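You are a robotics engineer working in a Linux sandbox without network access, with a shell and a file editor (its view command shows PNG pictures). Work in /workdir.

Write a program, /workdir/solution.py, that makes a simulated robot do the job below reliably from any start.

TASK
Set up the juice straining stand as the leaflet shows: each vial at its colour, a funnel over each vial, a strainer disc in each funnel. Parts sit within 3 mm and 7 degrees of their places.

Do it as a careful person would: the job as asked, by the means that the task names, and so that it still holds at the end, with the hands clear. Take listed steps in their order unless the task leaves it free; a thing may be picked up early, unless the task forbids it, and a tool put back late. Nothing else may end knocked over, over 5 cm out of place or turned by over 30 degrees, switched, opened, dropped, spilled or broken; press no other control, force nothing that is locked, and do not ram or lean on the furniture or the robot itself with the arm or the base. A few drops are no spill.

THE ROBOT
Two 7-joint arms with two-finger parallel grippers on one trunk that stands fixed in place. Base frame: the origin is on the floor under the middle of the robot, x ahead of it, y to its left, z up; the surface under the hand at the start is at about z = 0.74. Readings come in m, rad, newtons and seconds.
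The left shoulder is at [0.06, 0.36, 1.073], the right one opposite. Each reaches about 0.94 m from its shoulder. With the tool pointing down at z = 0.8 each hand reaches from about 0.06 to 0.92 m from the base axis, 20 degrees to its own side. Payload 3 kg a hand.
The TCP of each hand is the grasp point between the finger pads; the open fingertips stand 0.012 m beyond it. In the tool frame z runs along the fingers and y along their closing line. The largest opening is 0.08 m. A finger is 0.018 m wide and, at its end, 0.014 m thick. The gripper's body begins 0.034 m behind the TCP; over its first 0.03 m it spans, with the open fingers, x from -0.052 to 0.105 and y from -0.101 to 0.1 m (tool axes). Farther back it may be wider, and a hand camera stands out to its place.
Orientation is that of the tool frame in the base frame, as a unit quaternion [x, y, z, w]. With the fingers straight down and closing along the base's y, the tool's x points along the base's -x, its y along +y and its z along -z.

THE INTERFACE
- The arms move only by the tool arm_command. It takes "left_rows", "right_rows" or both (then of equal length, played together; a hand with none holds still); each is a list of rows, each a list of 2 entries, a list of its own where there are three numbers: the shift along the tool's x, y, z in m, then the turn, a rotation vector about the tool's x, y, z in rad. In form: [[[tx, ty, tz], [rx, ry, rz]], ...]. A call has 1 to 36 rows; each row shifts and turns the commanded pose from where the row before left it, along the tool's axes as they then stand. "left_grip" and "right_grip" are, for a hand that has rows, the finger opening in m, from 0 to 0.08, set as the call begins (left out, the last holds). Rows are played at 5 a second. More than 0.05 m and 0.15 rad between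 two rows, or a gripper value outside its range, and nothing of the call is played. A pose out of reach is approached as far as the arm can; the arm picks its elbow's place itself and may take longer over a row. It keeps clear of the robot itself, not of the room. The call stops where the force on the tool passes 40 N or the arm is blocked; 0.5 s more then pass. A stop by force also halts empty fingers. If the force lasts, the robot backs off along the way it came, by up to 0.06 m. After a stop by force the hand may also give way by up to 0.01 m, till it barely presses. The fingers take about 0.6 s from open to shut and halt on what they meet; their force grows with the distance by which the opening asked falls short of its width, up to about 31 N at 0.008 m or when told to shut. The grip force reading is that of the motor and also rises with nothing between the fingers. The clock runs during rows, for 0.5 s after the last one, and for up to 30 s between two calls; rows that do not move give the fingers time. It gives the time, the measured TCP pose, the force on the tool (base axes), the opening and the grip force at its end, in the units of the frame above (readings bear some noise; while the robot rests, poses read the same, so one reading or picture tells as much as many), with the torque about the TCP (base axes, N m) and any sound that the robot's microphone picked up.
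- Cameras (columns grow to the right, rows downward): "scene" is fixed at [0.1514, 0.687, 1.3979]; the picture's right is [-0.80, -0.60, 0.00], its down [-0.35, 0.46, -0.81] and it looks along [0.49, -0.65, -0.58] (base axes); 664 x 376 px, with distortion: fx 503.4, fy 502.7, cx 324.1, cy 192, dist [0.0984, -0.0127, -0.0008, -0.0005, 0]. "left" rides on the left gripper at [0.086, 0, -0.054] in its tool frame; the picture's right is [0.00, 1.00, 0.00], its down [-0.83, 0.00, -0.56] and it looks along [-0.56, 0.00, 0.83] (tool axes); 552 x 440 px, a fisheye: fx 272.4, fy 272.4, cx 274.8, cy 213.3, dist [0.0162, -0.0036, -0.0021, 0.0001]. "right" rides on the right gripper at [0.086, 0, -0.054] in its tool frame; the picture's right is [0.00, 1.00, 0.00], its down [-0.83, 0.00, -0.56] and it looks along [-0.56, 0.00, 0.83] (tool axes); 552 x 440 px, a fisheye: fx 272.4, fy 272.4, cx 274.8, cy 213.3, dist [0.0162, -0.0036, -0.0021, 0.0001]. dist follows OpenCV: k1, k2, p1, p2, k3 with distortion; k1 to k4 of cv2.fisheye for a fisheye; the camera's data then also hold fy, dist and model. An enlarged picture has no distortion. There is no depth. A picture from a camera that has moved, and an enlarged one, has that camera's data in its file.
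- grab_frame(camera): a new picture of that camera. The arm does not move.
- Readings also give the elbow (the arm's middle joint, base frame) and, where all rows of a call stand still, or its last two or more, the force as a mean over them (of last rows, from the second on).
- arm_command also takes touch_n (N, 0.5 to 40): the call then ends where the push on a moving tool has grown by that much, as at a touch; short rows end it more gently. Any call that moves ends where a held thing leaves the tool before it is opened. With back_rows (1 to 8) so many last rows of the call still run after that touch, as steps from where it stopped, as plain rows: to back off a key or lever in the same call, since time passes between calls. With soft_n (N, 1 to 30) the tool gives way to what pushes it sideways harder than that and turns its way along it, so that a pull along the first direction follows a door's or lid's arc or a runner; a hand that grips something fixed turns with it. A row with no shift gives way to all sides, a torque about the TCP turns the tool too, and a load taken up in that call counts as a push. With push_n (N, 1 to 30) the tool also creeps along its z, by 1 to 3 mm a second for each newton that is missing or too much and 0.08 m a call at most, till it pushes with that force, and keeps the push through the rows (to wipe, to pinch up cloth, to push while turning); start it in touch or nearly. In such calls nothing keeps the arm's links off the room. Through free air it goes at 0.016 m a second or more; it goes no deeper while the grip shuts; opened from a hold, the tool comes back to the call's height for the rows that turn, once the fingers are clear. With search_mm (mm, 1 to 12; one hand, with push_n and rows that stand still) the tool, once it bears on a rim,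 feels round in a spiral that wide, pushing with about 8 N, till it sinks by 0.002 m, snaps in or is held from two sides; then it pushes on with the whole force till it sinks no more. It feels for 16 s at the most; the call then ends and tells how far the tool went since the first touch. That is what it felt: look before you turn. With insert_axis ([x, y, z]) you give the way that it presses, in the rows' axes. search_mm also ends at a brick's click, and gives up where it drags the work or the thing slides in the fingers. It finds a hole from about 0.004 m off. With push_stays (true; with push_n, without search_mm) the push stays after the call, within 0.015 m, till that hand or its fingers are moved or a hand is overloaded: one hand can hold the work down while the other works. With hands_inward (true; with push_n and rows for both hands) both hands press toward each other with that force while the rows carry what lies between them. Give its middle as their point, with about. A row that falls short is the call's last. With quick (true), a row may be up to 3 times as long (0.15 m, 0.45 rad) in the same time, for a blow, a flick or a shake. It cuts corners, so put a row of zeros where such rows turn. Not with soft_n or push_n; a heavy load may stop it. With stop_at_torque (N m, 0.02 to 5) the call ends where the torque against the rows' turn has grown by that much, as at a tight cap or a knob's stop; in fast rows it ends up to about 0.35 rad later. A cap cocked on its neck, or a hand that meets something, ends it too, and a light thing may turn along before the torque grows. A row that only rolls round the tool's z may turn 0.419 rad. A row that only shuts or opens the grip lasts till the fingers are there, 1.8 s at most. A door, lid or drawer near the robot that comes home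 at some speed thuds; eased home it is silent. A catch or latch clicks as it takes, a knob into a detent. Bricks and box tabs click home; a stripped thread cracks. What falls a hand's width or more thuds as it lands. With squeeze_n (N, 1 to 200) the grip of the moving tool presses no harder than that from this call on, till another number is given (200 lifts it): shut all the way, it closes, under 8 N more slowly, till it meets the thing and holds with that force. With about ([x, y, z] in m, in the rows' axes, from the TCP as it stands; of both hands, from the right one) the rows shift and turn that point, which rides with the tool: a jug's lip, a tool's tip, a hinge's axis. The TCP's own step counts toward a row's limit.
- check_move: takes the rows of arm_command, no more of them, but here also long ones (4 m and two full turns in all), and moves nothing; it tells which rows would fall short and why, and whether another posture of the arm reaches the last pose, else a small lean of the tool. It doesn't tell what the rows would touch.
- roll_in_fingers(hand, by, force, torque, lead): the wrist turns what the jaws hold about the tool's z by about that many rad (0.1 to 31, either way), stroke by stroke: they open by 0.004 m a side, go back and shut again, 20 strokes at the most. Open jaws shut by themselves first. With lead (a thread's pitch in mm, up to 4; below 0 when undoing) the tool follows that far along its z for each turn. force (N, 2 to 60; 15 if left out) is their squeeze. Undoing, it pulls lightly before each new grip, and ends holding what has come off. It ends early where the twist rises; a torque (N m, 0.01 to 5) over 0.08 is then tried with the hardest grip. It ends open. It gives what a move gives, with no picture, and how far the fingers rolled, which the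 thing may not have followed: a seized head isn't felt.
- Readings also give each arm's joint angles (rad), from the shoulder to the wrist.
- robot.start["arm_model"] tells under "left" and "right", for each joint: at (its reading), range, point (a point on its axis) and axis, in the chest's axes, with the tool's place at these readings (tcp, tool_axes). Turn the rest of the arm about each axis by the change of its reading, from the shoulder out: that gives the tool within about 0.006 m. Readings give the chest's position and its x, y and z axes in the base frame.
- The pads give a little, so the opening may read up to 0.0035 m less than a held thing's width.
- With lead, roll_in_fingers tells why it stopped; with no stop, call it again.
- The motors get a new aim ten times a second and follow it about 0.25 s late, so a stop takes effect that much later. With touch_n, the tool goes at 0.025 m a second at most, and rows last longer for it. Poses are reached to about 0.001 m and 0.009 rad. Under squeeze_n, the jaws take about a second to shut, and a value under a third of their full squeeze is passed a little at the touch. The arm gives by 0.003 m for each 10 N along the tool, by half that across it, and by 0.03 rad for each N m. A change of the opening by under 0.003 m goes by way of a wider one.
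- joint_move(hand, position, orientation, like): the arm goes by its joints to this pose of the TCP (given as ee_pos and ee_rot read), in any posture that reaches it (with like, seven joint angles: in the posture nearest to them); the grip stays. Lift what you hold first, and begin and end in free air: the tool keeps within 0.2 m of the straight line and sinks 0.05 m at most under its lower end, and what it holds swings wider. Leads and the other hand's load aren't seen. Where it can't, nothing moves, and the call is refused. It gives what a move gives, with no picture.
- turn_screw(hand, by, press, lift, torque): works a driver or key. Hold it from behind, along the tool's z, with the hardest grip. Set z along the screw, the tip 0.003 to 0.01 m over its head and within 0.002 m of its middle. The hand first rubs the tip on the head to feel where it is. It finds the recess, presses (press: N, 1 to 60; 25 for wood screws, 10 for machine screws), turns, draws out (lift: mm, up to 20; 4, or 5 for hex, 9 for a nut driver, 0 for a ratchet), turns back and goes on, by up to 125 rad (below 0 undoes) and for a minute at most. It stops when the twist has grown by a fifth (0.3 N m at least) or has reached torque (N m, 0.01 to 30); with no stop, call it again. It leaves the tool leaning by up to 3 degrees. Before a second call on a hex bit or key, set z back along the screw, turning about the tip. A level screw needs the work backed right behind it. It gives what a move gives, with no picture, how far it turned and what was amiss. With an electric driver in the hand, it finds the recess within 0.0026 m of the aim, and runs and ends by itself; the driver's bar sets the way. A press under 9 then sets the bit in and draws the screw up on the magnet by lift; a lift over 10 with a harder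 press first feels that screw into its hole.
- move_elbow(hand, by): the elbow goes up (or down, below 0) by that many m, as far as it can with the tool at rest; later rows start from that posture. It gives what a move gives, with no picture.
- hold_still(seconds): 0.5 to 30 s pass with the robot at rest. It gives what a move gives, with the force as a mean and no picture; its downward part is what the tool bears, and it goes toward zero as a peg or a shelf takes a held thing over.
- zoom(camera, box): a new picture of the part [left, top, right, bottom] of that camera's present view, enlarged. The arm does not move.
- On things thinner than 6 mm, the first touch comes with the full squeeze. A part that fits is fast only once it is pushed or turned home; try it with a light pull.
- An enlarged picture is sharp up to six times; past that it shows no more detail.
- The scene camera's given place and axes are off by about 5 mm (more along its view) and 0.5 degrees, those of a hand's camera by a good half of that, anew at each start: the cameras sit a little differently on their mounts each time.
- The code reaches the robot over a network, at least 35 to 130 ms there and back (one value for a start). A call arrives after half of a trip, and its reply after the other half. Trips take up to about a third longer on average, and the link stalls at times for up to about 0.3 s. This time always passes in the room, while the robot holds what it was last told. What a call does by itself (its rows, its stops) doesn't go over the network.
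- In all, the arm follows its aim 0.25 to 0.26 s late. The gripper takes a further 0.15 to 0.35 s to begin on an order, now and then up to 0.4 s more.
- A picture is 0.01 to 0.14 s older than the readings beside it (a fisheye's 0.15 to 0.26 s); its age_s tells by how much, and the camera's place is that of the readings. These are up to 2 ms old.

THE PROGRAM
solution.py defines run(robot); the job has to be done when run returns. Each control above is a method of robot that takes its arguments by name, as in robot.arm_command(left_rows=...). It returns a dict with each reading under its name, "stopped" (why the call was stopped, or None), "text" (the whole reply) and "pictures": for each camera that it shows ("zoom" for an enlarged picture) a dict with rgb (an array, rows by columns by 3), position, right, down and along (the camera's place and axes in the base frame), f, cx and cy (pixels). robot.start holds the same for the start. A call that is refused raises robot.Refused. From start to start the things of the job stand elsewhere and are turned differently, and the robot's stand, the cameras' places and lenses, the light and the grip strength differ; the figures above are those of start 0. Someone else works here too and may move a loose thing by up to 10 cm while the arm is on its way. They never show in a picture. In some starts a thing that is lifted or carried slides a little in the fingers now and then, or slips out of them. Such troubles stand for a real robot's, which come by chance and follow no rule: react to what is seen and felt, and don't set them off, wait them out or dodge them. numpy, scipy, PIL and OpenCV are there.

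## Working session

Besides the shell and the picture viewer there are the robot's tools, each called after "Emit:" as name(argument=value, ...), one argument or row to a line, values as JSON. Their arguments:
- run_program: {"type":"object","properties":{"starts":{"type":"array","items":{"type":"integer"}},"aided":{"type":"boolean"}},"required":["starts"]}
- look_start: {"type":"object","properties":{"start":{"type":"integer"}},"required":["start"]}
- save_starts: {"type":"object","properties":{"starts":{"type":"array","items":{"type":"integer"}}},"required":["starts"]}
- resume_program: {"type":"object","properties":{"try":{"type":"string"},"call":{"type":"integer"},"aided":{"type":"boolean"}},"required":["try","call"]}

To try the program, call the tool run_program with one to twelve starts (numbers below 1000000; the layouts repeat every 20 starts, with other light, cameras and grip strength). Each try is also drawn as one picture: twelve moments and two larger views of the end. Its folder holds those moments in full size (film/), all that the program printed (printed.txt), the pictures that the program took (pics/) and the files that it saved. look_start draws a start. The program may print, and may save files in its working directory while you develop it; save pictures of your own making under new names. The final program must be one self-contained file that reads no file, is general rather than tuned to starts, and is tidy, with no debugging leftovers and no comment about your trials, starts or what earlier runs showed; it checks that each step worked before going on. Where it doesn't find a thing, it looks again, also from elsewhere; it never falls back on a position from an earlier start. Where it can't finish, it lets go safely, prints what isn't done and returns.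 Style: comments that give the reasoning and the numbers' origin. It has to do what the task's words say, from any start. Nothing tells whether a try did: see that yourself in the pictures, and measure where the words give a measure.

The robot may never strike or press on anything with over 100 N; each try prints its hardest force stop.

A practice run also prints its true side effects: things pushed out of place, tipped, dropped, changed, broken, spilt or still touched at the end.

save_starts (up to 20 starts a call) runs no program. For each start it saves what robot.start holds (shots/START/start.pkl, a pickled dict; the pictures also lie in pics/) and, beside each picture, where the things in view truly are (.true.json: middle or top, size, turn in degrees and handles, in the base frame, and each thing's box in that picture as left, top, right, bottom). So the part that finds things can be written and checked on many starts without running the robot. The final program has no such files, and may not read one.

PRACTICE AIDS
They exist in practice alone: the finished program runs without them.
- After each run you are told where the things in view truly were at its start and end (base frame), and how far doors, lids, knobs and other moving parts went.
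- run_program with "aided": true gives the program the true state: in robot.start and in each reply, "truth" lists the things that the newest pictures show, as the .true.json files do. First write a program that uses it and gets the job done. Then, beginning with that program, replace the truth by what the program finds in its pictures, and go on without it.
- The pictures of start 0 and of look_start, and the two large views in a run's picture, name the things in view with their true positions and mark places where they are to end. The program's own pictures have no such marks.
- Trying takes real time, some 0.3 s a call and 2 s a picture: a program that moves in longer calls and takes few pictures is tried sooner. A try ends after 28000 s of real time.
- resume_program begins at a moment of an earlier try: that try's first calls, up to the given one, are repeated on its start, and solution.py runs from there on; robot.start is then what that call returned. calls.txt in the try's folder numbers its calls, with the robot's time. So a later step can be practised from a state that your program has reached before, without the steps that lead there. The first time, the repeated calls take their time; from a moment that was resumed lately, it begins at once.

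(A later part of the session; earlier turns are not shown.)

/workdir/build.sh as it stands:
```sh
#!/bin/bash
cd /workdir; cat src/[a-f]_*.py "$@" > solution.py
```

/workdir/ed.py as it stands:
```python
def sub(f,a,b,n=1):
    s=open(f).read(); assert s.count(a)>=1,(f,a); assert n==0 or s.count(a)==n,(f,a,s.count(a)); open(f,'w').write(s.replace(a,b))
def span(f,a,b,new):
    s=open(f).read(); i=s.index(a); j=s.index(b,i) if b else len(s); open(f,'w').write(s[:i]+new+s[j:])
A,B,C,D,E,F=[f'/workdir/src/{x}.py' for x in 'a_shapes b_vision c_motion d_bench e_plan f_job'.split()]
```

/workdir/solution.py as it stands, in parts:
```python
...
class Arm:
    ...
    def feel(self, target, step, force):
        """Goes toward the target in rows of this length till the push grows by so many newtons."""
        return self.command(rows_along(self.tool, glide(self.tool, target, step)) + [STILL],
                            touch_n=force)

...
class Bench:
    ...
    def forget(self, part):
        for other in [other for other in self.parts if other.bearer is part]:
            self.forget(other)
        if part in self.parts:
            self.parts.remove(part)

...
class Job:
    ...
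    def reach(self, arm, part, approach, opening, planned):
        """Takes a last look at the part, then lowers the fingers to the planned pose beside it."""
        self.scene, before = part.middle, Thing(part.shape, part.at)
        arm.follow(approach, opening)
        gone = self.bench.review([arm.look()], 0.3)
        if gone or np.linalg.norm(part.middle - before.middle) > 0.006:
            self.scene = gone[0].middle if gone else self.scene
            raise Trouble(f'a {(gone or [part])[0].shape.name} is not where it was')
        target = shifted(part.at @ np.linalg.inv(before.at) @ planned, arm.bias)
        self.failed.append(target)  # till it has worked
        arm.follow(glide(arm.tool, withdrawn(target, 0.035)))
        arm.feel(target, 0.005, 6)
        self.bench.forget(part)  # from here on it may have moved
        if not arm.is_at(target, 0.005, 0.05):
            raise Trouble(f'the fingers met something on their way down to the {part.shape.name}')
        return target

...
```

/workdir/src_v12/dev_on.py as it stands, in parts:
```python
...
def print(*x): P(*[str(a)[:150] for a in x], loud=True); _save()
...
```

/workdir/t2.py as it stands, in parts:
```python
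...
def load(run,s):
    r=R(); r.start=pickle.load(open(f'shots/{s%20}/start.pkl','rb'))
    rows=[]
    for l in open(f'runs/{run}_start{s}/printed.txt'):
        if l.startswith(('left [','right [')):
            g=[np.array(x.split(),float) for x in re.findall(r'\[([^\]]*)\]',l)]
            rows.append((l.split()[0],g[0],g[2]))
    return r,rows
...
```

View /workdir/m.png

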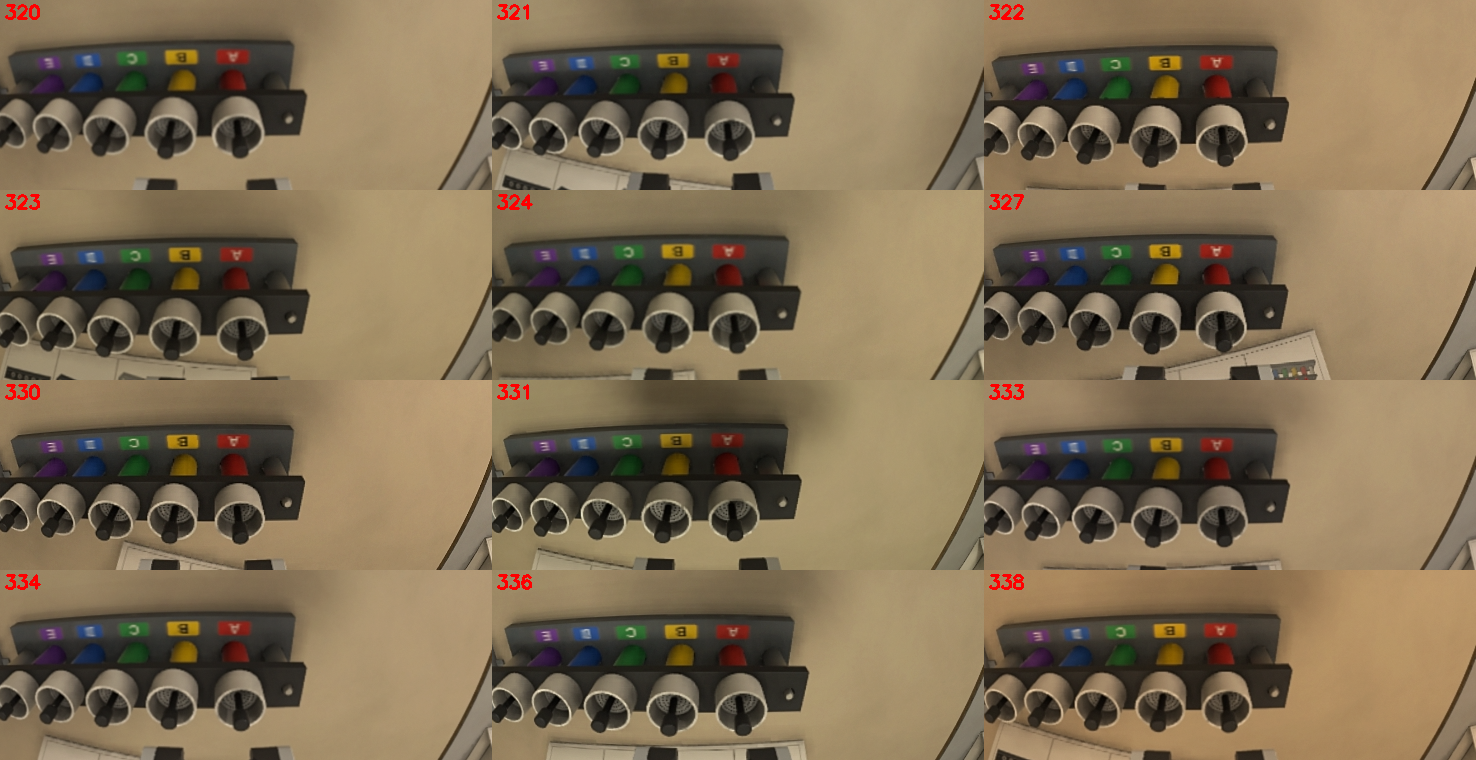

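```bash
cd /workdir; python - <<'E'
from ed import *
sub(F,"""        arm.feel(target, 0.005, 6)
        self.bench.forget(part)""","""        stopped = arm.feel(target, 0.005, 6)['stopped']
        self.bench.forget(part)""")
sub(F,"""f'the fingers met something on their way down to the {part.shape.name}'""","""f'the hand did not get down to the {part.shape.name}: {stopped}'""")
E
./build.sh; rm -rf src_v12; cp -r src src_v12; awk 'length>100' solution.py; python lint.py solution.py; python -c "import solution"; md5sum solution.py; grep -n -i "open(\|pickle\|truth\|debug\|earlier run\|practice\|print(" solution.py; sed -n 1,40p solution.py
```

```text
unused def run
2368 lines
0e6822e9c8172517e8fe3351f8a7077f  solution.py
2348:                print(f'Taking stock: {trouble}.')
2364:            print(f'Stopped: {trouble}.')
2366:        print(f'Not done: {NEEDED[shape] - len(job.bench.placed(shape))} x {shape.name}.')
2368:        print('The stand is set up.')
"""Sets up the juice straining stand in the leaflet's order: vials, pillars, bar, funnels, discs.

The hand cameras find every thing by fitting its known outline to the edges in their pictures.
Each part is then looked at from close by, picked up, measured again in the fingers, lowered
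into its seat by touch and checked there. Lengths are in m, angles in rad unless said otherwise.
"""
from copy import copy
from functools import lru_cache
from itertools import islice, product

import cv2
import numpy as np
from scipy.linalg import block_diag
from scipy.ndimage import gaussian_filter
from scipy.spatial.transform import Rotation

UP = np.array([0.0, 0.0, 1.0])
DOWNWARD = np.diag([-1.0, 1.0, -1.0])  # the tool with its fingers straight down
TABLE = 0.74


def turn(vector):
    return Rotation.from_rotvec(vector).as_matrix()


def turn_between(a, b):
    """The rotation vector of the shortest turn that takes direction a to direction b."""
    cross = np.cross(a, b)
    sine = np.linalg.norm(cross)
    if sine < 1e-9:
        return np.zeros(3) if a @ b > 0 else np.pi * unit(np.cross(a, [0.6, 0.8, 0.0]))
    return cross / sine * np.arctan2(sine, a @ b)


def unit(v):
    return v / np.maximum(np.linalg.norm(v, axis=-1, keepdims=True), 1e-12)


def pose(rotation=np.eye(3), position=(0, 0, 0)):
    matrix = np.eye(4)
```

Emit:
run_program(
  starts=[340,341,342,343,344,345,346,347,348,349,350,351],
)

```text
start 340: the program ran to its end; ended at 1051 s after 596 calls; force stops 0; side effects: none; picture: runs/036_start340/film.png
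truly, at the start (base frame, m): pillar middle [0.596, 0.239, 0.786], turned -103.0 degrees; pillar middle [0.653, 0.388, 0.786], turned -118.0 degrees; bridge bar middle [0.842, 0.195, 0.746], turned -89.0 degrees; red vial middle [0.72, 0.383, 0.771], turned -176.0 degrees; filter funnel middle [0.713, -0.162, 0.761], turned 13.0 degrees; strainer disc middle [0.603, -0.134, 0.762], turned -91.0 degrees; yellow vial middle [0.696, 0.309, 0.771], turned -106.0 degrees; filter funnel middle [0.71, -0.27, 0.778], turned -90.0 degrees; strainer disc middle [0.539, -0.138, 0.762], turned -89.0 degrees; green vial middle [0.757, 0.45, 0.771], turned -66.0 degrees; filter funnel middle [0.74, -0.38, 0.768], turned 29.0 degrees; strainer disc middle [0.657, -0.44, 0.762], turned -2.0 degrees; blue vial middle [0.647, 0.261, 0.771], turned -93.0 degrees; filter funnel middle [0.77, -0.242, 0.778], turned -90.0 degrees; strainer disc middle [0.618, -0.205, 0.762], turned -41.0 degrees; purple vial middle [0.925, 0.346, 0.771], turned 89.0 degrees
truly, at the end (base frame, m): pillar middle [0.709, 0.208, 0.794], turned -103.0 degrees; pillar middle [0.709, -0.108, 0.794], turned -103.0 degrees; bridge bar middle [0.709, 0.05, 0.83], turned -90.0 degrees; red vial middle [0.709, 0.161, 0.779], turned -177.0 degrees; filter funnel middle [0.709, 0.049, 0.836], turned 16.0 degrees; strainer disc middle [0.709, 0.106, 0.862], turned -89.0 degrees; yellow vial middle [0.708, 0.106, 0.779], turned -105.0 degrees; filter funnel middle [0.709, 0.162, 0.836], turned -112.0 degrees; strainer disc middle [0.709, 0.161, 0.862], turned -89.0 degrees; green vial middle [0.709, 0.049, 0.779], turned 46.0 degrees; filter funnel middle [0.71, -0.006, 0.836], turned 32.0 degrees; strainer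 disc middle [0.709, 0.05, 0.862], turned -4.0 degrees; blue vial middle [0.708, -0.007, 0.779], turned -93.0 degrees; filter funnel middle [0.709, 0.105, 0.836], turned -107.0 degrees; strainer disc middle [0.71, -0.007, 0.862], turned -44.0 degrees; purple vial middle [0.708, -0.062, 0.779], turned 43.0 degrees
Taking stock: the left hand did not arrive: stopped in row 11 (left hand): the held thing left the tool; the commanded pose is now the measured one.
The stand is set up.

start 341: the program ran to its end; ended at 833 s after 511 calls; force stops 0; side effects: none; picture: runs/036_start341/film.png
truly, at the start (base frame, m): pillar middle [0.359, 0.229, 0.786], turned -104.0 degrees; pillar middle [0.264, 0.326, 0.786], turned -76.0 degrees; bridge bar middle [0.268, -0.012, 0.746], turned -95.0 degrees; red vial middle [0.412, 0.353, 0.771], turned 89.0 degrees; filter funnel middle [0.41, -0.264, 0.778], turned -90.0 degrees; strainer disc middle [0.351, -0.231, 0.762], turned -120.0 degrees; yellow vial middle [0.47, 0.25, 0.771], turned -77.0 degrees; filter funnel middle [0.41, -0.32, 0.778], turned -90.0 degrees; strainer disc middle [0.305, -0.309, 0.762], turned -77.0 degrees; green vial middle [0.465, 0.41, 0.771], turned 145.0 degrees; filter funnel middle [0.392, -0.427, 0.768], turned 117.0 degrees; strainer disc middle [0.327, -0.394, 0.762], turned -97.0 degrees; blue vial middle [0.424, 0.282, 0.771], turned 93.0 degrees; filter funnel middle [0.597, -0.335, 0.768], turned 9.0 degrees; strainer disc middle [0.245, -0.308, 0.762], turned -75.0 degrees; purple vial middle [0.553, 0.269, 0.771], turned 105.0 degrees
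truly, at the end (base frame, m): pillar middle [0.409, 0.158, 0.794], turned -120.0 degrees; pillar middle [0.409, -0.159, 0.794], turned -16.0 degrees; bridge bar middle [0.409, -0.001, 0.83], turned -90.0 degrees; red vial middle [0.409, 0.112, 0.779], turned 90.0 degrees; filter funnel middle [0.409, 0.055, 0.836], turned -95.0 degrees; strainer disc middle [0.41, 0.112, 0.862], turned -120.0 degrees; yellow vial middle [0.408, 0.057, 0.779], turned -77.0 degrees; filter funnel middle [0.409, -0.001, 0.836], turned -91.0 degrees; strainer disc middle [0.409, 0.056, 0.862], turned -75.0 degrees; green vial middle [0.408, -0.001, 0.779], turned 144.0 degrees; filter funnel middle [0.409, -0.112, 0.836], turned 116.0 degrees; strainer disc middle [0.409, -0.056, 0.862], turned -70.0 degrees; blue vial middle [0.409, -0.055, 0.779], turned 93.0 degrees; filter funnel middle [0.409, -0.056, 0.836], turned 9.0 degrees; strainer disc middle [0.408, -0.001, 0.862], turned -75.0 degrees; purple vial middle [0.408, -0.112, 0.779], turned 104.0 degrees
The stand is set up.

start 342: the program ran to its end; ended at 874 s after 514 calls; force stops 0; side effects: none; picture: runs/036_start342/film.png
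truly, at the start (base frame, m): pillar middle [0.448, 0.363, 0.786], turned -105.0 degrees; pillar middle [0.434, 0.413, 0.786], turned -96.0 degrees; bridge bar middle [0.437, 0.134, 0.746], turned -87.0 degrees; red vial middle [0.547, 0.449, 0.771], turned -78.0 degrees; filter funnel middle [0.56, -0.164, 0.778], turned -90.0 degrees; strainer disc middle [0.455, -0.106, 0.762], turned -96.0 degrees; yellow vial middle [0.708, 0.305, 0.771], turned 132.0 degrees; filter funnel middle [0.56, -0.22, 0.778], turned -90.0 degrees; strainer disc middle [0.505, -0.118, 0.762], turned -90.0 degrees; green vial middle [0.535, 0.508, 0.771], turned -84.0 degrees; filter funnel middle [0.55, -0.348, 0.758], turned -101.0 degrees; strainer disc middle [0.511, -0.413, 0.762], turned 110.0 degrees; blue vial middle [0.559, 0.324, 0.771], turned 37.0 degrees; filter funnel middle [0.706, -0.231, 0.768], turned 70.0 degrees; strainer disc middle [0.392, -0.116, 0.762], turned 31.0 degrees; purple vial middle [0.73, 0.441, 0.771], turned -95.0 degrees
truly, at the end (base frame, m): pillar middle [0.559, -0.059, 0.794], turned -106.0 degrees; pillar middle [0.559, 0.258, 0.794], turned -96.0 degrees; bridge bar middle [0.559, 0.099, 0.83], turned -90.0 degrees; red vial middle [0.558, 0.213, 0.779], turned -77.0 degrees; filter funnel middle [0.559, 0.156, 0.836], turned -88.0 degrees; strainer disc middle [0.558, 0.211, 0.862], turned -101.0 degrees; yellow vial middle [0.559, 0.157, 0.779], turned 133.0 degrees; filter funnel middle [0.558, 0.099, 0.836], turned -88.0 degrees; strainer disc middle [0.56, 0.043, 0.862], turned -90.0 degrees; green vial middle [0.559, 0.1, 0.779], turned -83.0 degrees; filter funnel middle [0.559, 0.212, 0.836], turned -23.0 degrees; strainer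 disc middle [0.56, -0.013, 0.862], turned 110.0 degrees; blue vial middle [0.559, 0.045, 0.779], turned 38.0 degrees; filter funnel middle [0.559, 0.042, 0.836], turned 70.0 degrees; strainer disc middle [0.559, 0.155, 0.862], turned 31.0 degrees; purple vial middle [0.558, -0.011, 0.779], turned -96.0 degrees
The stand is set up.

start 343: the program ran to its end; ended at 1113 s after 606 calls; force stops 0; side effects: none; picture: runs/036_start343/film.png
truly, at the start (base frame, m): pillar middle [0.507, 0.237, 0.786], turned -59.0 degrees; pillar middle [0.529, 0.342, 0.786], turned -63.0 degrees; bridge bar middle [0.485, 0.002, 0.746], turned 77.0 degrees; red vial middle [0.5, 0.292, 0.771], turned -33.0 degrees; filter funnel middle [0.61, -0.264, 0.778], turned -90.0 degrees; strainer disc middle [0.501, -0.208, 0.762], turned 94.0 degrees; yellow vial middle [0.65, 0.233, 0.771], turned 18.0 degrees; filter funnel middle [0.61, -0.32, 0.778], turned -90.0 degrees; strainer disc middle [0.529, -0.27, 0.762], turned -112.0 degrees; green vial middle [0.593, 0.371, 0.771], turned 56.0 degrees; filter funnel middle [0.652, -0.471, 0.761], turned -160.0 degrees; strainer disc middle [0.471, -0.49, 0.762], turned 158.0 degrees; blue vial middle [0.651, 0.311, 0.771], turned 133.0 degrees; filter funnel middle [0.67, -0.292, 0.778], turned -90.0 degrees; strainer disc middle [0.522, -0.329, 0.762], turned -74.0 degrees; purple vial middle [0.78, 0.297, 0.771], turned -112.0 degrees
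truly, at the end (base frame, m): pillar middle [0.61, 0.157, 0.794], turned -58.0 degrees; pillar middle [0.609, -0.159, 0.794], turned -48.0 degrees; bridge bar middle [0.609, -0.001, 0.83], turned 90.0 degrees; red vial middle [0.609, 0.112, 0.779], turned -33.0 degrees; filter funnel middle [0.608, 0.0, 0.836], turned -91.0 degrees; strainer disc middle [0.61, 0.111, 0.862], turned 95.0 degrees; yellow vial middle [0.61, 0.056, 0.779], turned 19.0 degrees; filter funnel middle [0.609, 0.055, 0.836], turned -89.0 degrees; strainer disc middle [0.609, 0.055, 0.862], turned -107.0 degrees; green vial middle [0.608, 0.0, 0.779], turned 74.0 degrees; filter funnel middle [0.609, 0.112, 0.836], turned -138.0 degrees; strainer disc middle [0.608, -0.113, 0.862], turned 160.0 degrees; blue vial middle [0.608, -0.056, 0.779], turned -114.0 degrees; filter funnel middle [0.61, -0.058, 0.836], turned -81.0 degrees; strainer disc middle [0.609, 0.0, 0.862], turned -75.0 degrees; purple vial middle [0.609, -0.112, 0.779], turned -113.0 degrees
Taking stock: the left hand did not arrive: stopped in row 8 (left hand): the held thing left the tool; the commanded pose is now the measured one.
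Taking stock: the left hand did not arrive: stopped in row 15 (left hand): the held thing left the tool; the commanded pose is now the measured one.
The stand is set up.

start 344: the program ran to its end; ended at 854 s after 503 calls; force stops 0; side effects: none; picture: runs/036_start344/film.png
truly, at the start (base frame, m): pillar middle [0.496, 0.279, 0.786], turned -63.0 degrees; pillar middle [0.542, 0.282, 0.786], turned -67.0 degrees; bridge bar middle [0.472, 0.071, 0.746], turned -93.0 degrees; red vial middle [0.54, 0.351, 0.771], turned 169.0 degrees; filter funnel middle [0.61, -0.214, 0.778], turned -90.0 degrees; strainer disc middle [0.505, -0.159, 0.762], turned -137.0 degrees; yellow vial middle [0.748, 0.205, 0.771], turned 70.0 degrees; filter funnel middle [0.61, -0.27, 0.778], turned -90.0 degrees; strainer disc middle [0.538, -0.287, 0.762], turned 62.0 degrees; green vial middle [0.673, 0.445, 0.771], turned -166.0 degrees; filter funnel middle [0.608, -0.378, 0.768], turned 132.0 degrees; strainer disc middle [0.482, -0.374, 0.762], turned -41.0 degrees; blue vial middle [0.611, 0.299, 0.771], turned -93.0 degrees; filter funnel middle [0.67, -0.242, 0.778], turned -90.0 degrees; strainer disc middle [0.504, -0.228, 0.762], turned -82.0 degrees; purple vial middle [0.71, 0.316, 0.771], turned 78.0 degrees
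truly, at the end (base frame, m): pillar middle [0.609, 0.207, 0.794], turned -56.0 degrees; pillar middle [0.609, -0.108, 0.794], turned -37.0 degrees; bridge bar middle [0.609, 0.05, 0.83], turned -90.0 degrees; red vial middle [0.609, 0.162, 0.779], turned 170.0 degrees; filter funnel middle [0.609, 0.105, 0.836], turned -90.0 degrees; strainer disc middle [0.609, 0.161, 0.862], turned -137.0 degrees; yellow vial middle [0.608, 0.107, 0.779], turned 70.0 degrees; filter funnel middle [0.609, -0.007, 0.836], turned -95.0 degrees; strainer disc middle [0.61, -0.007, 0.862], turned 61.0 degrees; green vial middle [0.609, 0.049, 0.779], turned -166.0 degrees; filter funnel middle [0.608, -0.062, 0.836], turned 131.0 degrees; strainer disc middle [0.61, 0.106, 0.862], turned -42.0 degrees; blue vial middle [0.609, -0.005, 0.779], turned -109.0 degrees; filter funnel middle [0.61, 0.049, 0.836], turned -98.0 degrees; strainer disc middle [0.608, 0.049, 0.862], turned -79.0 degrees; purple vial middle [0.608, -0.063, 0.779], turned 77.0 degrees
Taking stock: the pillar did not stay in its place.
Taking stock: the left hand did not arrive: stopped in row 7 (left hand): the held thing left the tool; the commanded pose is now the measured one.
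The stand is set up.

start 345: the program ran to its end; ended at 918 s after 525 calls; force stops 0; side effects: none; picture: runs/036_start345/film.png
truly, at the start (base frame, m): pillar middle [0.46, 0.305, 0.786], turned -96.0 degrees; pillar middle [0.39, 0.342, 0.786], turned -96.0 degrees; bridge bar middle [0.422, 0.084, 0.746], turned 77.0 degrees; red vial middle [0.67, 0.411, 0.771], turned 157.0 degrees; filter funnel middle [0.56, -0.214, 0.778], turned -90.0 degrees; strainer disc middle [0.456, -0.134, 0.762], turned -56.0 degrees; yellow vial middle [0.639, 0.25, 0.771], turned 61.0 degrees; filter funnel middle [0.56, -0.27, 0.778], turned -90.0 degrees; strainer disc middle [0.481, -0.228, 0.762], turned 138.0 degrees; green vial middle [0.499, 0.359, 0.771], turned 73.0 degrees; filter funnel middle [0.613, -0.384, 0.768], turned 42.0 degrees; strainer disc middle [0.501, -0.301, 0.762], turned -67.0 degrees; blue vial middle [0.575, 0.279, 0.771], turned -59.0 degrees; filter funnel middle [0.709, -0.16, 0.768], turned -78.0 degrees; strainer disc middle [0.399, -0.202, 0.762], turned 136.0 degrees; purple vial middle [0.706, 0.244, 0.771], turned 35.0 degrees
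truly, at the end (base frame, m): pillar middle [0.559, 0.207, 0.794], turned -48.0 degrees; pillar middle [0.559, -0.109, 0.794], turned -140.0 degrees; bridge bar middle [0.56, 0.049, 0.83], turned 90.0 degrees; red vial middle [0.558, 0.161, 0.779], turned 156.0 degrees; filter funnel middle [0.56, 0.049, 0.836], turned -93.0 degrees; strainer disc middle [0.561, 0.161, 0.862], turned -50.0 degrees; yellow vial middle [0.56, 0.105, 0.779], turned 62.0 degrees; filter funnel middle [0.56, 0.161, 0.836], turned -88.0 degrees; strainer disc middle [0.559, 0.106, 0.862], turned 136.0 degrees; green vial middle [0.559, 0.049, 0.779], turned 73.0 degrees; filter funnel middle [0.56, -0.063, 0.836], turned 42.0 degrees; strainer disc middle [0.56, -0.063, 0.862], turned -93.0 degrees; blue vial middle [0.558, -0.006, 0.779], turned -60.0 degrees; filter funnel middle [0.558, 0.104, 0.836], turned -76.0 degrees; strainer disc middle [0.561, 0.05, 0.862], turned 139.0 degrees; purple vial middle [0.558, -0.063, 0.779], turned 49.0 degrees
Taking stock: the left hand did not arrive: stopped in row 11 (left hand): the held thing left the tool; the commanded pose is now the measured one.
Taking stock: a disc is not where it was.
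Taking stock: the right hand did not arrive: stopped in row 14 (right hand): the held thing left the tool; the commanded pose is now the measured one.
The stand is set up.

start 346: the program ran to its end; ended at 753 s after 436 calls; force stops 0; side effects: none; picture: runs/036_start346/film.png
truly, at the start (base frame, m): pillar middle [0.439, 0.294, 0.786], turned -92.0 degrees; pillar middle [0.441, 0.38, 0.786], turned -102.0 degrees; bridge bar middle [0.436, 0.08, 0.746], turned -97.0 degrees; red vial middle [0.643, 0.251, 0.771], turned 0.0 degrees; filter funnel middle [0.56, -0.214, 0.778], turned -90.0 degrees; strainer disc middle [0.492, -0.182, 0.762], turned -43.0 degrees; yellow vial middle [0.569, 0.289, 0.771], turned -90.0 degrees; filter funnel middle [0.56, -0.27, 0.778], turned -90.0 degrees; strainer disc middle [0.503, -0.251, 0.762], turned -76.0 degrees; green vial middle [0.548, 0.356, 0.771], turned -56.0 degrees; filter funnel middle [0.575, -0.387, 0.768], turned 120.0 degrees; strainer disc middle [0.464, -0.308, 0.762], turned -91.0 degrees; blue vial middle [0.498, 0.293, 0.771], turned -131.0 degrees; filter funnel middle [0.726, -0.193, 0.768], turned -177.0 degrees; strainer disc middle [0.402, -0.135, 0.762], turned 86.0 degrees; purple vial middle [0.639, 0.423, 0.771], turned 40.0 degrees
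truly, at the end (base frame, m): pillar middle [0.559, -0.108, 0.794], turned -93.0 degrees; pillar middle [0.559, 0.208, 0.794], turned -102.0 degrees; bridge bar middle [0.558, 0.049, 0.83], turned -90.0 degrees; red vial middle [0.56, 0.161, 0.779], turned 0.0 degrees; filter funnel middle [0.558, 0.105, 0.836], turned -91.0 degrees; strainer disc middle [0.558, 0.106, 0.862], turned -43.0 degrees; yellow vial middle [0.558, 0.106, 0.779], turned -90.0 degrees; filter funnel middle [0.558, -0.007, 0.836], turned -91.0 degrees; strainer disc middle [0.558, 0.049, 0.862], turned -76.0 degrees; green vial middle [0.559, 0.051, 0.779], turned -56.0 degrees; filter funnel middle [0.559, -0.063, 0.836], turned 121.0 degrees; strainer disc middle [0.558, -0.006, 0.862], turned -91.0 degrees; blue vial middle [0.559, -0.005, 0.779], turned -146.0 degrees; filter funnel middle [0.558, 0.048, 0.836], turned -176.0 degrees; strainer disc middle [0.558, 0.161, 0.862], turned 85.0 degrees; purple vial middle [0.558, -0.062, 0.779], turned 40.0 degrees
The stand is set up.

start 347: the program ran to its end; ended at 1201 s after 648 calls; force stops 1, the hardest at 40 N; side effects: none; picture: runs/036_start347/film.png
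truly, at the start (base frame, m): pillar middle [0.537, 0.395, 0.786], turned -111.0 degrees; pillar middle [0.47, 0.351, 0.786], turned -70.0 degrees; bridge bar middle [0.501, 0.107, 0.746], turned -88.0 degrees; red vial middle [0.722, 0.506, 0.771], turned 168.0 degrees; filter funnel middle [0.61, -0.164, 0.778], turned -90.0 degrees; strainer disc middle [0.521, -0.143, 0.762], turned -93.0 degrees; yellow vial middle [0.672, 0.327, 0.771], turned -82.0 degrees; filter funnel middle [0.61, -0.22, 0.778], turned -90.0 degrees; strainer disc middle [0.537, -0.252, 0.762], turned -109.0 degrees; green vial middle [0.506, 0.447, 0.771], turned 81.0 degrees; filter funnel middle [0.61, -0.276, 0.778], turned -90.0 degrees; strainer disc middle [0.497, -0.393, 0.762], turned -144.0 degrees; blue vial middle [0.586, 0.371, 0.771], turned 128.0 degrees; filter funnel middle [0.67, -0.192, 0.778], turned -90.0 degrees; strainer disc middle [0.451, -0.226, 0.762], turned 125.0 degrees; purple vial middle [0.668, 0.468, 0.771], turned -46.0 degrees
truly, at the end (base frame, m): pillar middle [0.609, 0.258, 0.794], turned -111.0 degrees; pillar middle [0.609, -0.058, 0.794], turned -71.0 degrees; bridge bar middle [0.609, 0.099, 0.83], turned -90.0 degrees; red vial middle [0.61, 0.211, 0.779], turned 168.0 degrees; filter funnel middle [0.61, 0.211, 0.836], turned -111.0 degrees; strainer disc middle [0.61, 0.211, 0.862], turned 109.0 degrees; yellow vial middle [0.608, 0.156, 0.779], turned -84.0 degrees; filter funnel middle [0.609, 0.043, 0.836], turned -88.0 degrees; strainer disc middle [0.609, 0.043, 0.862], turned -108.0 degrees; green vial middle [0.609, 0.101, 0.779], turned 80.0 degrees; filter funnel middle [0.609, 0.154, 0.836], turned -95.0 degrees; strainer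 disc middle [0.609, 0.154, 0.862], turned -143.0 degrees; blue vial middle [0.61, 0.045, 0.779], turned 157.0 degrees; filter funnel middle [0.609, 0.1, 0.836], turned -98.0 degrees; strainer disc middle [0.609, 0.1, 0.862], turned 125.0 degrees; purple vial middle [0.609, -0.012, 0.779], turned -121.0 degrees
Taking stock: the left hand did not arrive: stopped in row 8 (left hand): the held thing left the tool; the commanded pose is now the measured one.
Taking stock: the left hand did not arrive: stopped in row 8 (left hand): the held thing left the tool; the commanded pose is now the measured one.
Taking stock: the left hand did not arrive: stopped in row 8 (left hand): the held thing left the tool; the commanded pose is now the measured one.
Taking stock: the left hand did not arrive: stopped in row 9 (left hand): the held thing left the tool; the commanded pose is now the measured one.
The stand is set up.

start 348: the program ran to its end; ended at 749 s after 460 calls; force stops 0; side effects: none; picture: runs/036_start348/film.png
truly, at the start (base frame, m): pillar middle [0.402, 0.282, 0.786], turned -63.0 degrees; pillar middle [0.451, 0.405, 0.786], turned -61.0 degrees; bridge bar middle [0.443, 0.054, 0.746], turned -99.0 degrees; red vial middle [0.62, 0.291, 0.771], turned -7.0 degrees; filter funnel middle [0.56, -0.214, 0.778], turned -90.0 degrees; strainer disc middle [0.489, -0.182, 0.762], turned -65.0 degrees; yellow vial middle [0.607, 0.343, 0.771], turned 8.0 degrees; filter funnel middle [0.56, -0.27, 0.778], turned -90.0 degrees; strainer disc middle [0.447, -0.279, 0.762], turned -152.0 degrees; green vial middle [0.684, 0.421, 0.771], turned 44.0 degrees; filter funnel middle [0.619, -0.435, 0.768], turned 50.0 degrees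; strainer disc middle [0.446, -0.381, 0.762], turned -31.0 degrees; blue vial middle [0.479, 0.323, 0.771], turned -15.0 degrees; filter funnel middle [0.684, -0.246, 0.768], turned -108.0 degrees; strainer disc middle [0.426, -0.159, 0.762], turned 29.0 degrees; purple vial middle [0.664, 0.23, 0.771], turned 156.0 degrees
truly, at the end (base frame, m): pillar middle [0.559, 0.207, 0.794], turned -63.0 degrees; pillar middle [0.559, -0.109, 0.794], turned -61.0 degrees; bridge bar middle [0.559, 0.049, 0.83], turned -90.0 degrees; red vial middle [0.558, 0.162, 0.779], turned -7.0 degrees; filter funnel middle [0.559, 0.105, 0.836], turned -91.0 degrees; strainer disc middle [0.559, 0.048, 0.862], turned -73.0 degrees; yellow vial middle [0.559, 0.106, 0.779], turned 7.0 degrees; filter funnel middle [0.559, 0.048, 0.836], turned -90.0 degrees; strainer disc middle [0.559, 0.162, 0.862], turned -153.0 degrees; green vial middle [0.558, 0.049, 0.779], turned 43.0 degrees; filter funnel middle [0.559, 0.161, 0.836], turned 50.0 degrees; strainer disc middle [0.559, -0.007, 0.862], turned -31.0 degrees; blue vial middle [0.558, -0.006, 0.779], turned -30.0 degrees; filter funnel middle [0.559, -0.063, 0.836], turned -64.0 degrees; strainer disc middle [0.56, 0.106, 0.862], turned 29.0 degrees; purple vial middle [0.558, -0.063, 0.779], turned 156.0 degrees
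Taking stock: a disc is not where it was.
The stand is set up.

start 349: the program ran to its end; ended at 734 s after 424 calls; force stops 0; side effects: none; picture: runs/036_start349/film.png
truly, at the start (base frame, m): pillar middle [0.484, 0.305, 0.786], turned -102.0 degrees; pillar middle [0.526, 0.409, 0.786], turned -121.0 degrees; bridge bar middle [0.473, 0.071, 0.746], turned -84.0 degrees; red vial middle [0.626, 0.286, 0.771], turned -97.0 degrees; filter funnel middle [0.61, -0.214, 0.778], turned -90.0 degrees; strainer disc middle [0.518, -0.181, 0.762], turned -89.0 degrees; yellow vial middle [0.728, 0.183, 0.771], turned 115.0 degrees; filter funnel middle [0.61, -0.27, 0.778], turned -90.0 degrees; strainer disc middle [0.549, -0.257, 0.762], turned -99.0 degrees; green vial middle [0.456, 0.415, 0.771], turned -40.0 degrees; filter funnel middle [0.621, -0.42, 0.768], turned -105.0 degrees; strainer disc middle [0.51, -0.404, 0.762], turned 146.0 degrees; blue vial middle [0.561, 0.293, 0.771], turned 14.0 degrees; filter funnel middle [0.67, -0.242, 0.778], turned -90.0 degrees; strainer disc middle [0.464, -0.189, 0.762], turned 81.0 degrees; purple vial middle [0.691, 0.449, 0.771], turned -174.0 degrees
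truly, at the end (base frame, m): pillar middle [0.608, -0.108, 0.794], turned -103.0 degrees; pillar middle [0.609, 0.208, 0.794], turned -121.0 degrees; bridge bar middle [0.609, 0.049, 0.83], turned -90.0 degrees; red vial middle [0.608, 0.161, 0.779], turned -97.0 degrees; filter funnel middle [0.61, 0.104, 0.836], turned -88.0 degrees; strainer disc middle [0.609, 0.162, 0.862], turned -89.0 degrees; yellow vial middle [0.609, 0.105, 0.779], turned 115.0 degrees; filter funnel middle [0.608, -0.008, 0.836], turned -89.0 degrees; strainer disc middle [0.61, 0.049, 0.862], turned -100.0 degrees; green vial middle [0.608, 0.049, 0.779], turned -40.0 degrees; filter funnel middle [0.609, -0.064, 0.836], turned -105.0 degrees; strainer disc middle [0.609, -0.063, 0.862], turned 146.0 degrees; blue vial middle [0.608, -0.007, 0.779], turned 14.0 degrees; filter funnel middle [0.61, 0.048, 0.836], turned -90.0 degrees; strainer disc middle [0.61, 0.105, 0.862], turned 81.0 degrees; purple vial middle [0.608, -0.063, 0.779], turned -174.0 degrees
The stand is set up.

start 350: the program ran to its end; ended at 1212 s after 669 calls; force stops 0; side effects: none; picture: runs/036_start350/film.png
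truly, at the start (base frame, m): pillar middle [0.612, 0.395, 0.786], turned -116.0 degrees; pillar middle [0.656, 0.35, 0.786], turned -76.0 degrees; bridge bar middle [0.54, 0.113, 0.746], turned -90.0 degrees; red vial middle [0.521, 0.468, 0.771], turned -151.0 degrees; filter funnel middle [0.66, -0.164, 0.778], turned -90.0 degrees; strainer disc middle [0.579, -0.142, 0.762], turned 160.0 degrees; yellow vial middle [0.736, 0.315, 0.771], turned 105.0 degrees; filter funnel middle [0.66, -0.22, 0.778], turned -90.0 degrees; strainer disc middle [0.555, -0.236, 0.762], turned -60.0 degrees; green vial middle [0.576, 0.455, 0.771], turned 43.0 degrees; filter funnel middle [0.66, -0.276, 0.778], turned -90.0 degrees; strainer disc middle [0.663, -0.402, 0.762], turned -140.0 degrees; blue vial middle [0.586, 0.322, 0.771], turned -157.0 degrees; filter funnel middle [0.851, -0.094, 0.768], turned 133.0 degrees; strainer disc middle [0.492, -0.236, 0.762], turned 22.0 degrees; purple vial middle [0.66, 0.466, 0.771], turned -135.0 degrees
truly, at the end (base frame, m): pillar middle [0.659, -0.058, 0.794], turned -116.0 degrees; pillar middle [0.659, 0.258, 0.794], turned -76.0 degrees; bridge bar middle [0.659, 0.099, 0.83], turned -90.0 degrees; red vial middle [0.66, 0.211, 0.779], turned -166.0 degrees; filter funnel middle [0.658, 0.211, 0.836], turned -89.0 degrees; strainer disc middle [0.658, 0.211, 0.862], turned 160.0 degrees; yellow vial middle [0.659, 0.157, 0.779], turned 105.0 degrees; filter funnel middle [0.659, 0.098, 0.836], turned -90.0 degrees; strainer disc middle [0.66, 0.098, 0.862], turned -60.0 degrees; green vial middle [0.659, 0.099, 0.779], turned 41.0 degrees; filter funnel middle [0.659, 0.154, 0.836], turned -90.0 degrees; strainer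 disc middle [0.66, -0.013, 0.862], turned -27.0 degrees; blue vial middle [0.659, 0.045, 0.779], turned -157.0 degrees; filter funnel middle [0.659, -0.014, 0.836], turned 163.0 degrees; strainer disc middle [0.66, 0.044, 0.862], turned 26.0 degrees; purple vial middle [0.66, -0.011, 0.779], turned 178.0 degrees
Taking stock: the left hand did not arrive: stopped in row 8 (left hand): the held thing left the tool; the commanded pose is now the measured one.
Taking stock: a vial is not where it was.
Taking stock: the right hand did not arrive: stopped in row 9 (right hand): the held thing left the tool; the commanded pose is now the measured one.
Taking stock: the disc did not stay in its place.
The stand is set up.

start 351: the program ran to its end; ended at 1010 s after 540 calls; force stops 0; side effects: none; picture: runs/036_start351/film.png
truly, at the start (base frame, m): pillar middle [0.649, 0.261, 0.786], turned -93.0 degrees; pillar middle [0.485, 0.315, 0.786], turned -92.0 degrees; bridge bar middle [0.511, 0.079, 0.746], turned -91.0 degrees; red vial middle [0.611, 0.326, 0.771], turned 11.0 degrees; filter funnel middle [0.66, -0.214, 0.778], turned -90.0 degrees; strainer disc middle [0.566, -0.192, 0.762], turned 150.0 degrees; yellow vial middle [0.759, 0.252, 0.771], turned -25.0 degrees; filter funnel middle [0.66, -0.27, 0.778], turned -90.0 degrees; strainer disc middle [0.6, -0.275, 0.762], turned 31.0 degrees; green vial middle [0.563, 0.402, 0.771], turned -21.0 degrees; filter funnel middle [0.629, -0.402, 0.768], turned 54.0 degrees; strainer disc middle [0.552, -0.4, 0.762], turned 178.0 degrees; blue vial middle [0.689, 0.36, 0.771], turned 72.0 degrees; filter funnel middle [0.821, -0.273, 0.768], turned 20.0 degrees; strainer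 disc middle [0.533, -0.129, 0.762], turned 174.0 degrees; purple vial middle [0.648, 0.416, 0.771], turned 120.0 degrees
truly, at the end (base frame, m): pillar middle [0.659, 0.208, 0.794], turned -93.0 degrees; pillar middle [0.659, -0.109, 0.794], turned -77.0 degrees; bridge bar middle [0.659, 0.05, 0.83], turned -90.0 degrees; red vial middle [0.659, 0.161, 0.779], turned 11.0 degrees; filter funnel middle [0.658, 0.05, 0.836], turned -105.0 degrees; strainer disc middle [0.659, 0.106, 0.862], turned 149.0 degrees; yellow vial middle [0.658, 0.105, 0.779], turned -26.0 degrees; filter funnel middle [0.659, 0.106, 0.836], turned -106.0 degrees; strainer disc middle [0.659, -0.007, 0.862], turned 31.0 degrees; green vial middle [0.658, 0.05, 0.779], turned -21.0 degrees; filter funnel middle [0.659, -0.006, 0.836], turned 38.0 degrees; strainer disc middle [0.658, 0.05, 0.862], turned 169.0 degrees; blue vial middle [0.659, -0.007, 0.779], turned 85.0 degrees; filter funnel middle [0.659, -0.062, 0.836], turned 31.0 degrees; strainer disc middle [0.658, 0.161, 0.862], turned 170.0 degrees; purple vial middle [0.659, -0.063, 0.779], turned 133.0 degrees
Taking stock: a bar is not where it was.
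The stand is set up.
```

```bash
cd /workdir; ls runs/036_start347; grep -v "s arm_command$\|s grab_frame$\|s check_move$" runs/036_start347/calls.txt | paste -sd' '; python - <<'E'
import cv2,glob,numpy as np,json
ims=[]
for d in sorted(glob.glob('runs/036_*')):
    f=sorted(glob.glob(d+'/pics/*.png'))[-1]; im=cv2.imread(f)[110:300,20:420]
    im=np.clip(im*(150/np.percentile(im,80)),0,255).astype(np.uint8)
    cv2.putText(im,d[-3:],(4,18),0,.6,(0,0,255),2); ims.append(im)
cv2.imwrite('m.png',np.vstack([np.hstack(ims[i:i+3]) for i in range(0,12,3)]))
d='runs/036_start347'; calls=[l.split() for l in open(d+'/calls.txt') if l.split() and l.split()[0].isdigit()]
pics=[f for f in sorted(glob.glob(d+'/pics/*.json')) if not f.split('/')[-1].startswith('000')]
print(len(pics),sum(c[3]=='grab_frame' for c in calls))
i=0; seq=[]; t=0
for c in calls:
    dt=float(c[1])-t; t=float(c[1])
    if c[3]=='grab_frame':
        j=json.load(open(pics[i])); p=np.array(j['position']); a=np.array(j['along']); dn=np.array(j['down'])
        z=.83*a-.56*dn; x=-.56*a-.83*dn; tcp=p-.086*x+.054*z
        if 'c' not in [s[0] for s in seq]: print(c[0],round(t),pics[i].split('/')[-1][:5],tcp.round(2),' '.join(seq))
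        seq=[]; i+=1
    else: seq.append(('' if c[3]=='arm_command' else c[3][0])+f'{dt:.1f}')
E
```

```text
calls.txt
film
film.png
pics
printed.txt
solution.py
24 38.3 s hold_still 51 111.7 s hold_still 66 142.4 s joint_move 78 163.9 s joint_move 88 185.3 s hold_still 93 192.9 s joint_move 115 237.9 s joint_move 145 294.2 s joint_move 258 474.6 s joint_move 337 610.6 s joint_move 361 650.5 s joint_move 438 803.2 s hold_still 462 854.6 s joint_move 489 933.2 s hold_still 524 1001.8 s joint_move 610 1150.6 s joint_move
133 133
3 6 004_l [0.61 0.26 0.95] 2.9 3.0
5 9 006_l [0.55 0.14 0.95] 3.1
7 12 009_l [0.55 0.46 0.95] 2.6
9 14 011_l [0.65 0.48 0.95] 1.9
11 17 014_l [0.64 0.35 0.95] 3.1
17 28 021_r [0.55 0.06 0.95] 3.3
19 31 024_r [ 0.55 -0.26  0.95] 2.8
21 33 026_r [ 0.65 -0.28  0.95] 1.8
23 36 029_r [ 0.64 -0.15  0.95] 3.1
32 75 041_r [0.45 0.15 0.77] 1.3 2.2 1.5 2.4
33 76 042_l [0.5  0.42 1.2 ] 
41 87 052_r [0.46 0.15 0.8 ] 1.6 1.1 1.2 1.3 2.5 1.5 1.7
125 263 153_l [ 0.61 -0.02  0.83] 1.4 2.4 1.1 1.2 7.5
132 273 160_l [ 0.61 -0.01  0.8 ] 1.8 1.1 1.2 1.2 1.8 3.0
138 280 167_l [ 0.61 -0.01  0.85] 1.3 1.2 1.2 1.1 1.9
153 312 184_l [0.61 0.21 0.84] 1.3 2.4 1.2 5.0
159 321 190_l [0.61 0.21 0.8 ] 2.1 1.1 1.3 1.1 3.2
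165 328 196_l [0.61 0.21 0.85] 1.3 1.2 1.2 1.5 1.8
173 342 205_l [0.61 0.04 0.83] 1.3 2.4 1.2 5.4
181 358 214_l [0.61 0.04 0.8 ] 1.9 1.2 1.2 1.2 1.7 1.3 7.0
187 365 221_l [0.61 0.05 0.85] 1.2 1.2 1.2 1.7 1.8
195 382 229_l [0.61 0.1  0.84] 1.3 2.2 1.2 6.0
201 390 236_l [0.61 0.1  0.8 ] 2.1 1.2 1.2 1.1 3.2
207 397 242_l [0.61 0.1  0.85] 1.3 1.2 1.2 1.5 1.8
215 413 251_l [0.61 0.15 0.83] 1.2 2.2 1.2 4.2
222 423 258_l [0.61 0.15 0.8 ] 2.0 1.2 1.2 1.1 2.5 2.0
228 430 265_l [0.61 0.16 0.84] 1.3 1.3 1.1 1.2 1.8
244 456 282_l [ 0.61 -0.06  0.85] 1.3 2.2 1.2 6.2
250 465 288_l [ 0.61 -0.06  0.82] 1.8 1.2 1.2 1.2 3.3
255 470 293_l [ 0.61 -0.06  0.86] 1.3 1.2 1.2 1.8
266 489 305_l [0.61 0.26 0.85] 1.3 2.2 1.2 3.4
273 499 312_l [0.61 0.26 0.82] 2.0 1.2 1.2 1.2 3.1 1.4
279 507 319_l [0.61 0.26 0.87] 1.2 1.2 1.2 1.7 1.9
293 531 333_l [0.61 0.1  0.88] 1.3 2.5 1.7 3.8
294 531 334_r [ 0.5  -0.38  1.2 ] 
298 538 339_l [0.61 0.1  0.84] 1.9 1.2 3.7
304 545 345_l [0.61 0.1  0.88] 1.3 1.1 1.2 1.5 1.8
320 583 362_l [0.61 0.21 0.91] 1.4 2.4 1.7 7.9 3.8
326 594 369_l [0.61 0.21 0.86] 2.1 1.1 1.2 1.2 5.7
332 601 375_l [0.61 0.21 0.91] 1.3 1.1 1.2 1.2 1.8
345 627 389_r [0.61 0.15 0.91] 1.3 2.5 1.6 6.1
352 640 396_r [0.61 0.15 0.86] 1.8 1.2 1.2 1.2 3.9 3.0
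358 647 402_r [0.61 0.15 0.91] 1.2 1.2 1.2 1.7 1.8
369 667 414_r [0.61 0.1  0.91] 1.4 2.3 1.7 5.1
375 678 420_r [0.61 0.1  0.86] 2.1 1.2 1.2 1.2 5.2
381 685 426_r [0.61 0.1  0.91] 1.3 1.2 1.2 1.4 1.8
389 701 435_r [0.61 0.04 0.91] 1.4 2.1 1.7 4.9
397 730 443_r [0.61 0.04 0.86] 2.2 1.2 1.1 1.2 4.0 1.4 18.2
403 737 450_r [0.61 0.04 0.91] 1.2 1.2 1.2 1.2 1.8
411 753 458_r [ 0.61 -0.02  0.91] 1.3 2.4 1.7 5.0
417 764 464_r [ 0.61 -0.01  0.86] 2.1 1.2 1.2 1.2 5.1
422 770 469_r [ 0.61 -0.01  0.91] 1.2 1.2 1.2 1.8
472 907 522_l [ 0.47 -0.09  0.78] 1.3 2.4 1.2 1.2 6.2
480 918 530_l [ 0.47 -0.09  0.8 ] 1.6 1.2 1.2 1.2 2.8 1.2 1.8
509 977 560_l [0.61 0.21 0.93] 1.3 2.4 1.2 5.4
515 988 567_l [0.61 0.21 0.89] 2.0 1.2 1.2 1.2 4.8
521 994 573_l [0.61 0.21 0.93] 1.3 1.2 1.2 1.1 1.8
532 1019 584_r [0.61 0.15 0.93] 1.3 2.2 1.2 7.2
538 1030 590_r [0.61 0.16 0.89] 2.1 1.2 1.2 1.2 4.8
541 1033 593_r [0.61 0.16 0.93] 1.3 1.8
549 1050 602_r [0.61 0.1  0.93] 1.3 2.4 1.2 5.6
555 1060 608_r [0.61 0.1  0.88] 2.0 1.2 1.2 1.2 4.4
561 1068 614_r [0.61 0.1  0.93] 1.3 1.2 1.2 1.7 1.7
569 1084 622_r [0.6  0.04 0.93] 1.3 2.3 1.2 5.5
575 1095 629_r [0.61 0.04 0.88] 2.0 1.2 1.2 1.2 4.8
581 1102 635_r [0.61 0.04 0.93] 1.2 1.2 1.2 1.2 1.8
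589 1118 643_r [ 0.61 -0.01  0.93] 1.3 2.2 1.2 5.2
595 1128 649_r [ 0.61 -0.01  0.89] 2.0 1.2 1.2 1.2 4.8
601 1135 655_r [ 0.61 -0.01  0.93] 1.3 1.2 1.2 1.2 1.8
625 1170 680_l [0.61 0.21 0.93] 1.4 2.2 1.2 1.1 1.2 1.2 1.2 1.2 1.2 1.2 1.8
640 1188 695_l [0.61 0.15 0.93] 1.4 2.2 1.2 1.2 1.1 1.2 1.2 1.4 1.2 1.2 1.8
```

View /workdir/m.png

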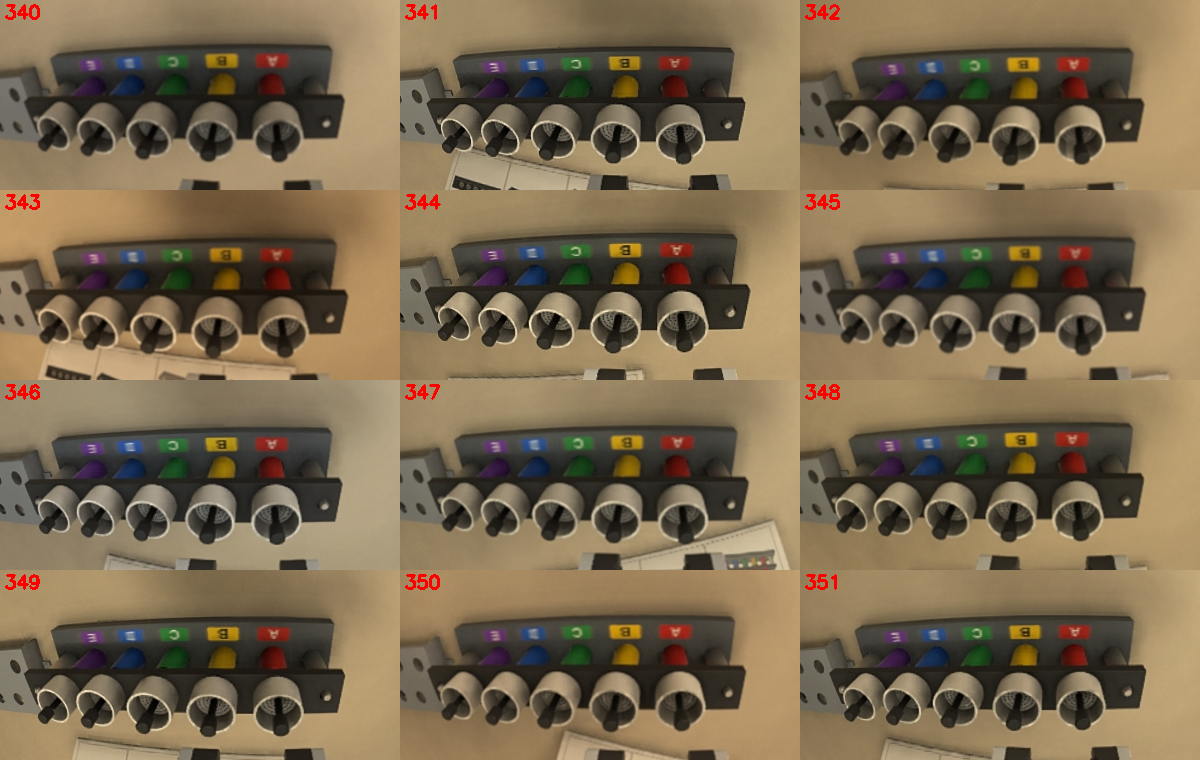

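```bash
cd /workdir; cp solution.py final_v12.py; grep -h "spiral" runs/02[5-9]*/dbg.txt runs/03*/dbg.txt | sed 's/.*hand): //; s/; the commanded.*//' | sed 's/[0-9.]\+/N/g' | sort | uniq -c; cat > solution.py <<'E'
def run(robot):
    print('\n'.join(l for l in robot.start['text'].splitlines() if not l.startswith(('left', 'chest'))))
E
```

```text
      7  N   spiral 
     20 it sank and bears again, or is held from two sides
```

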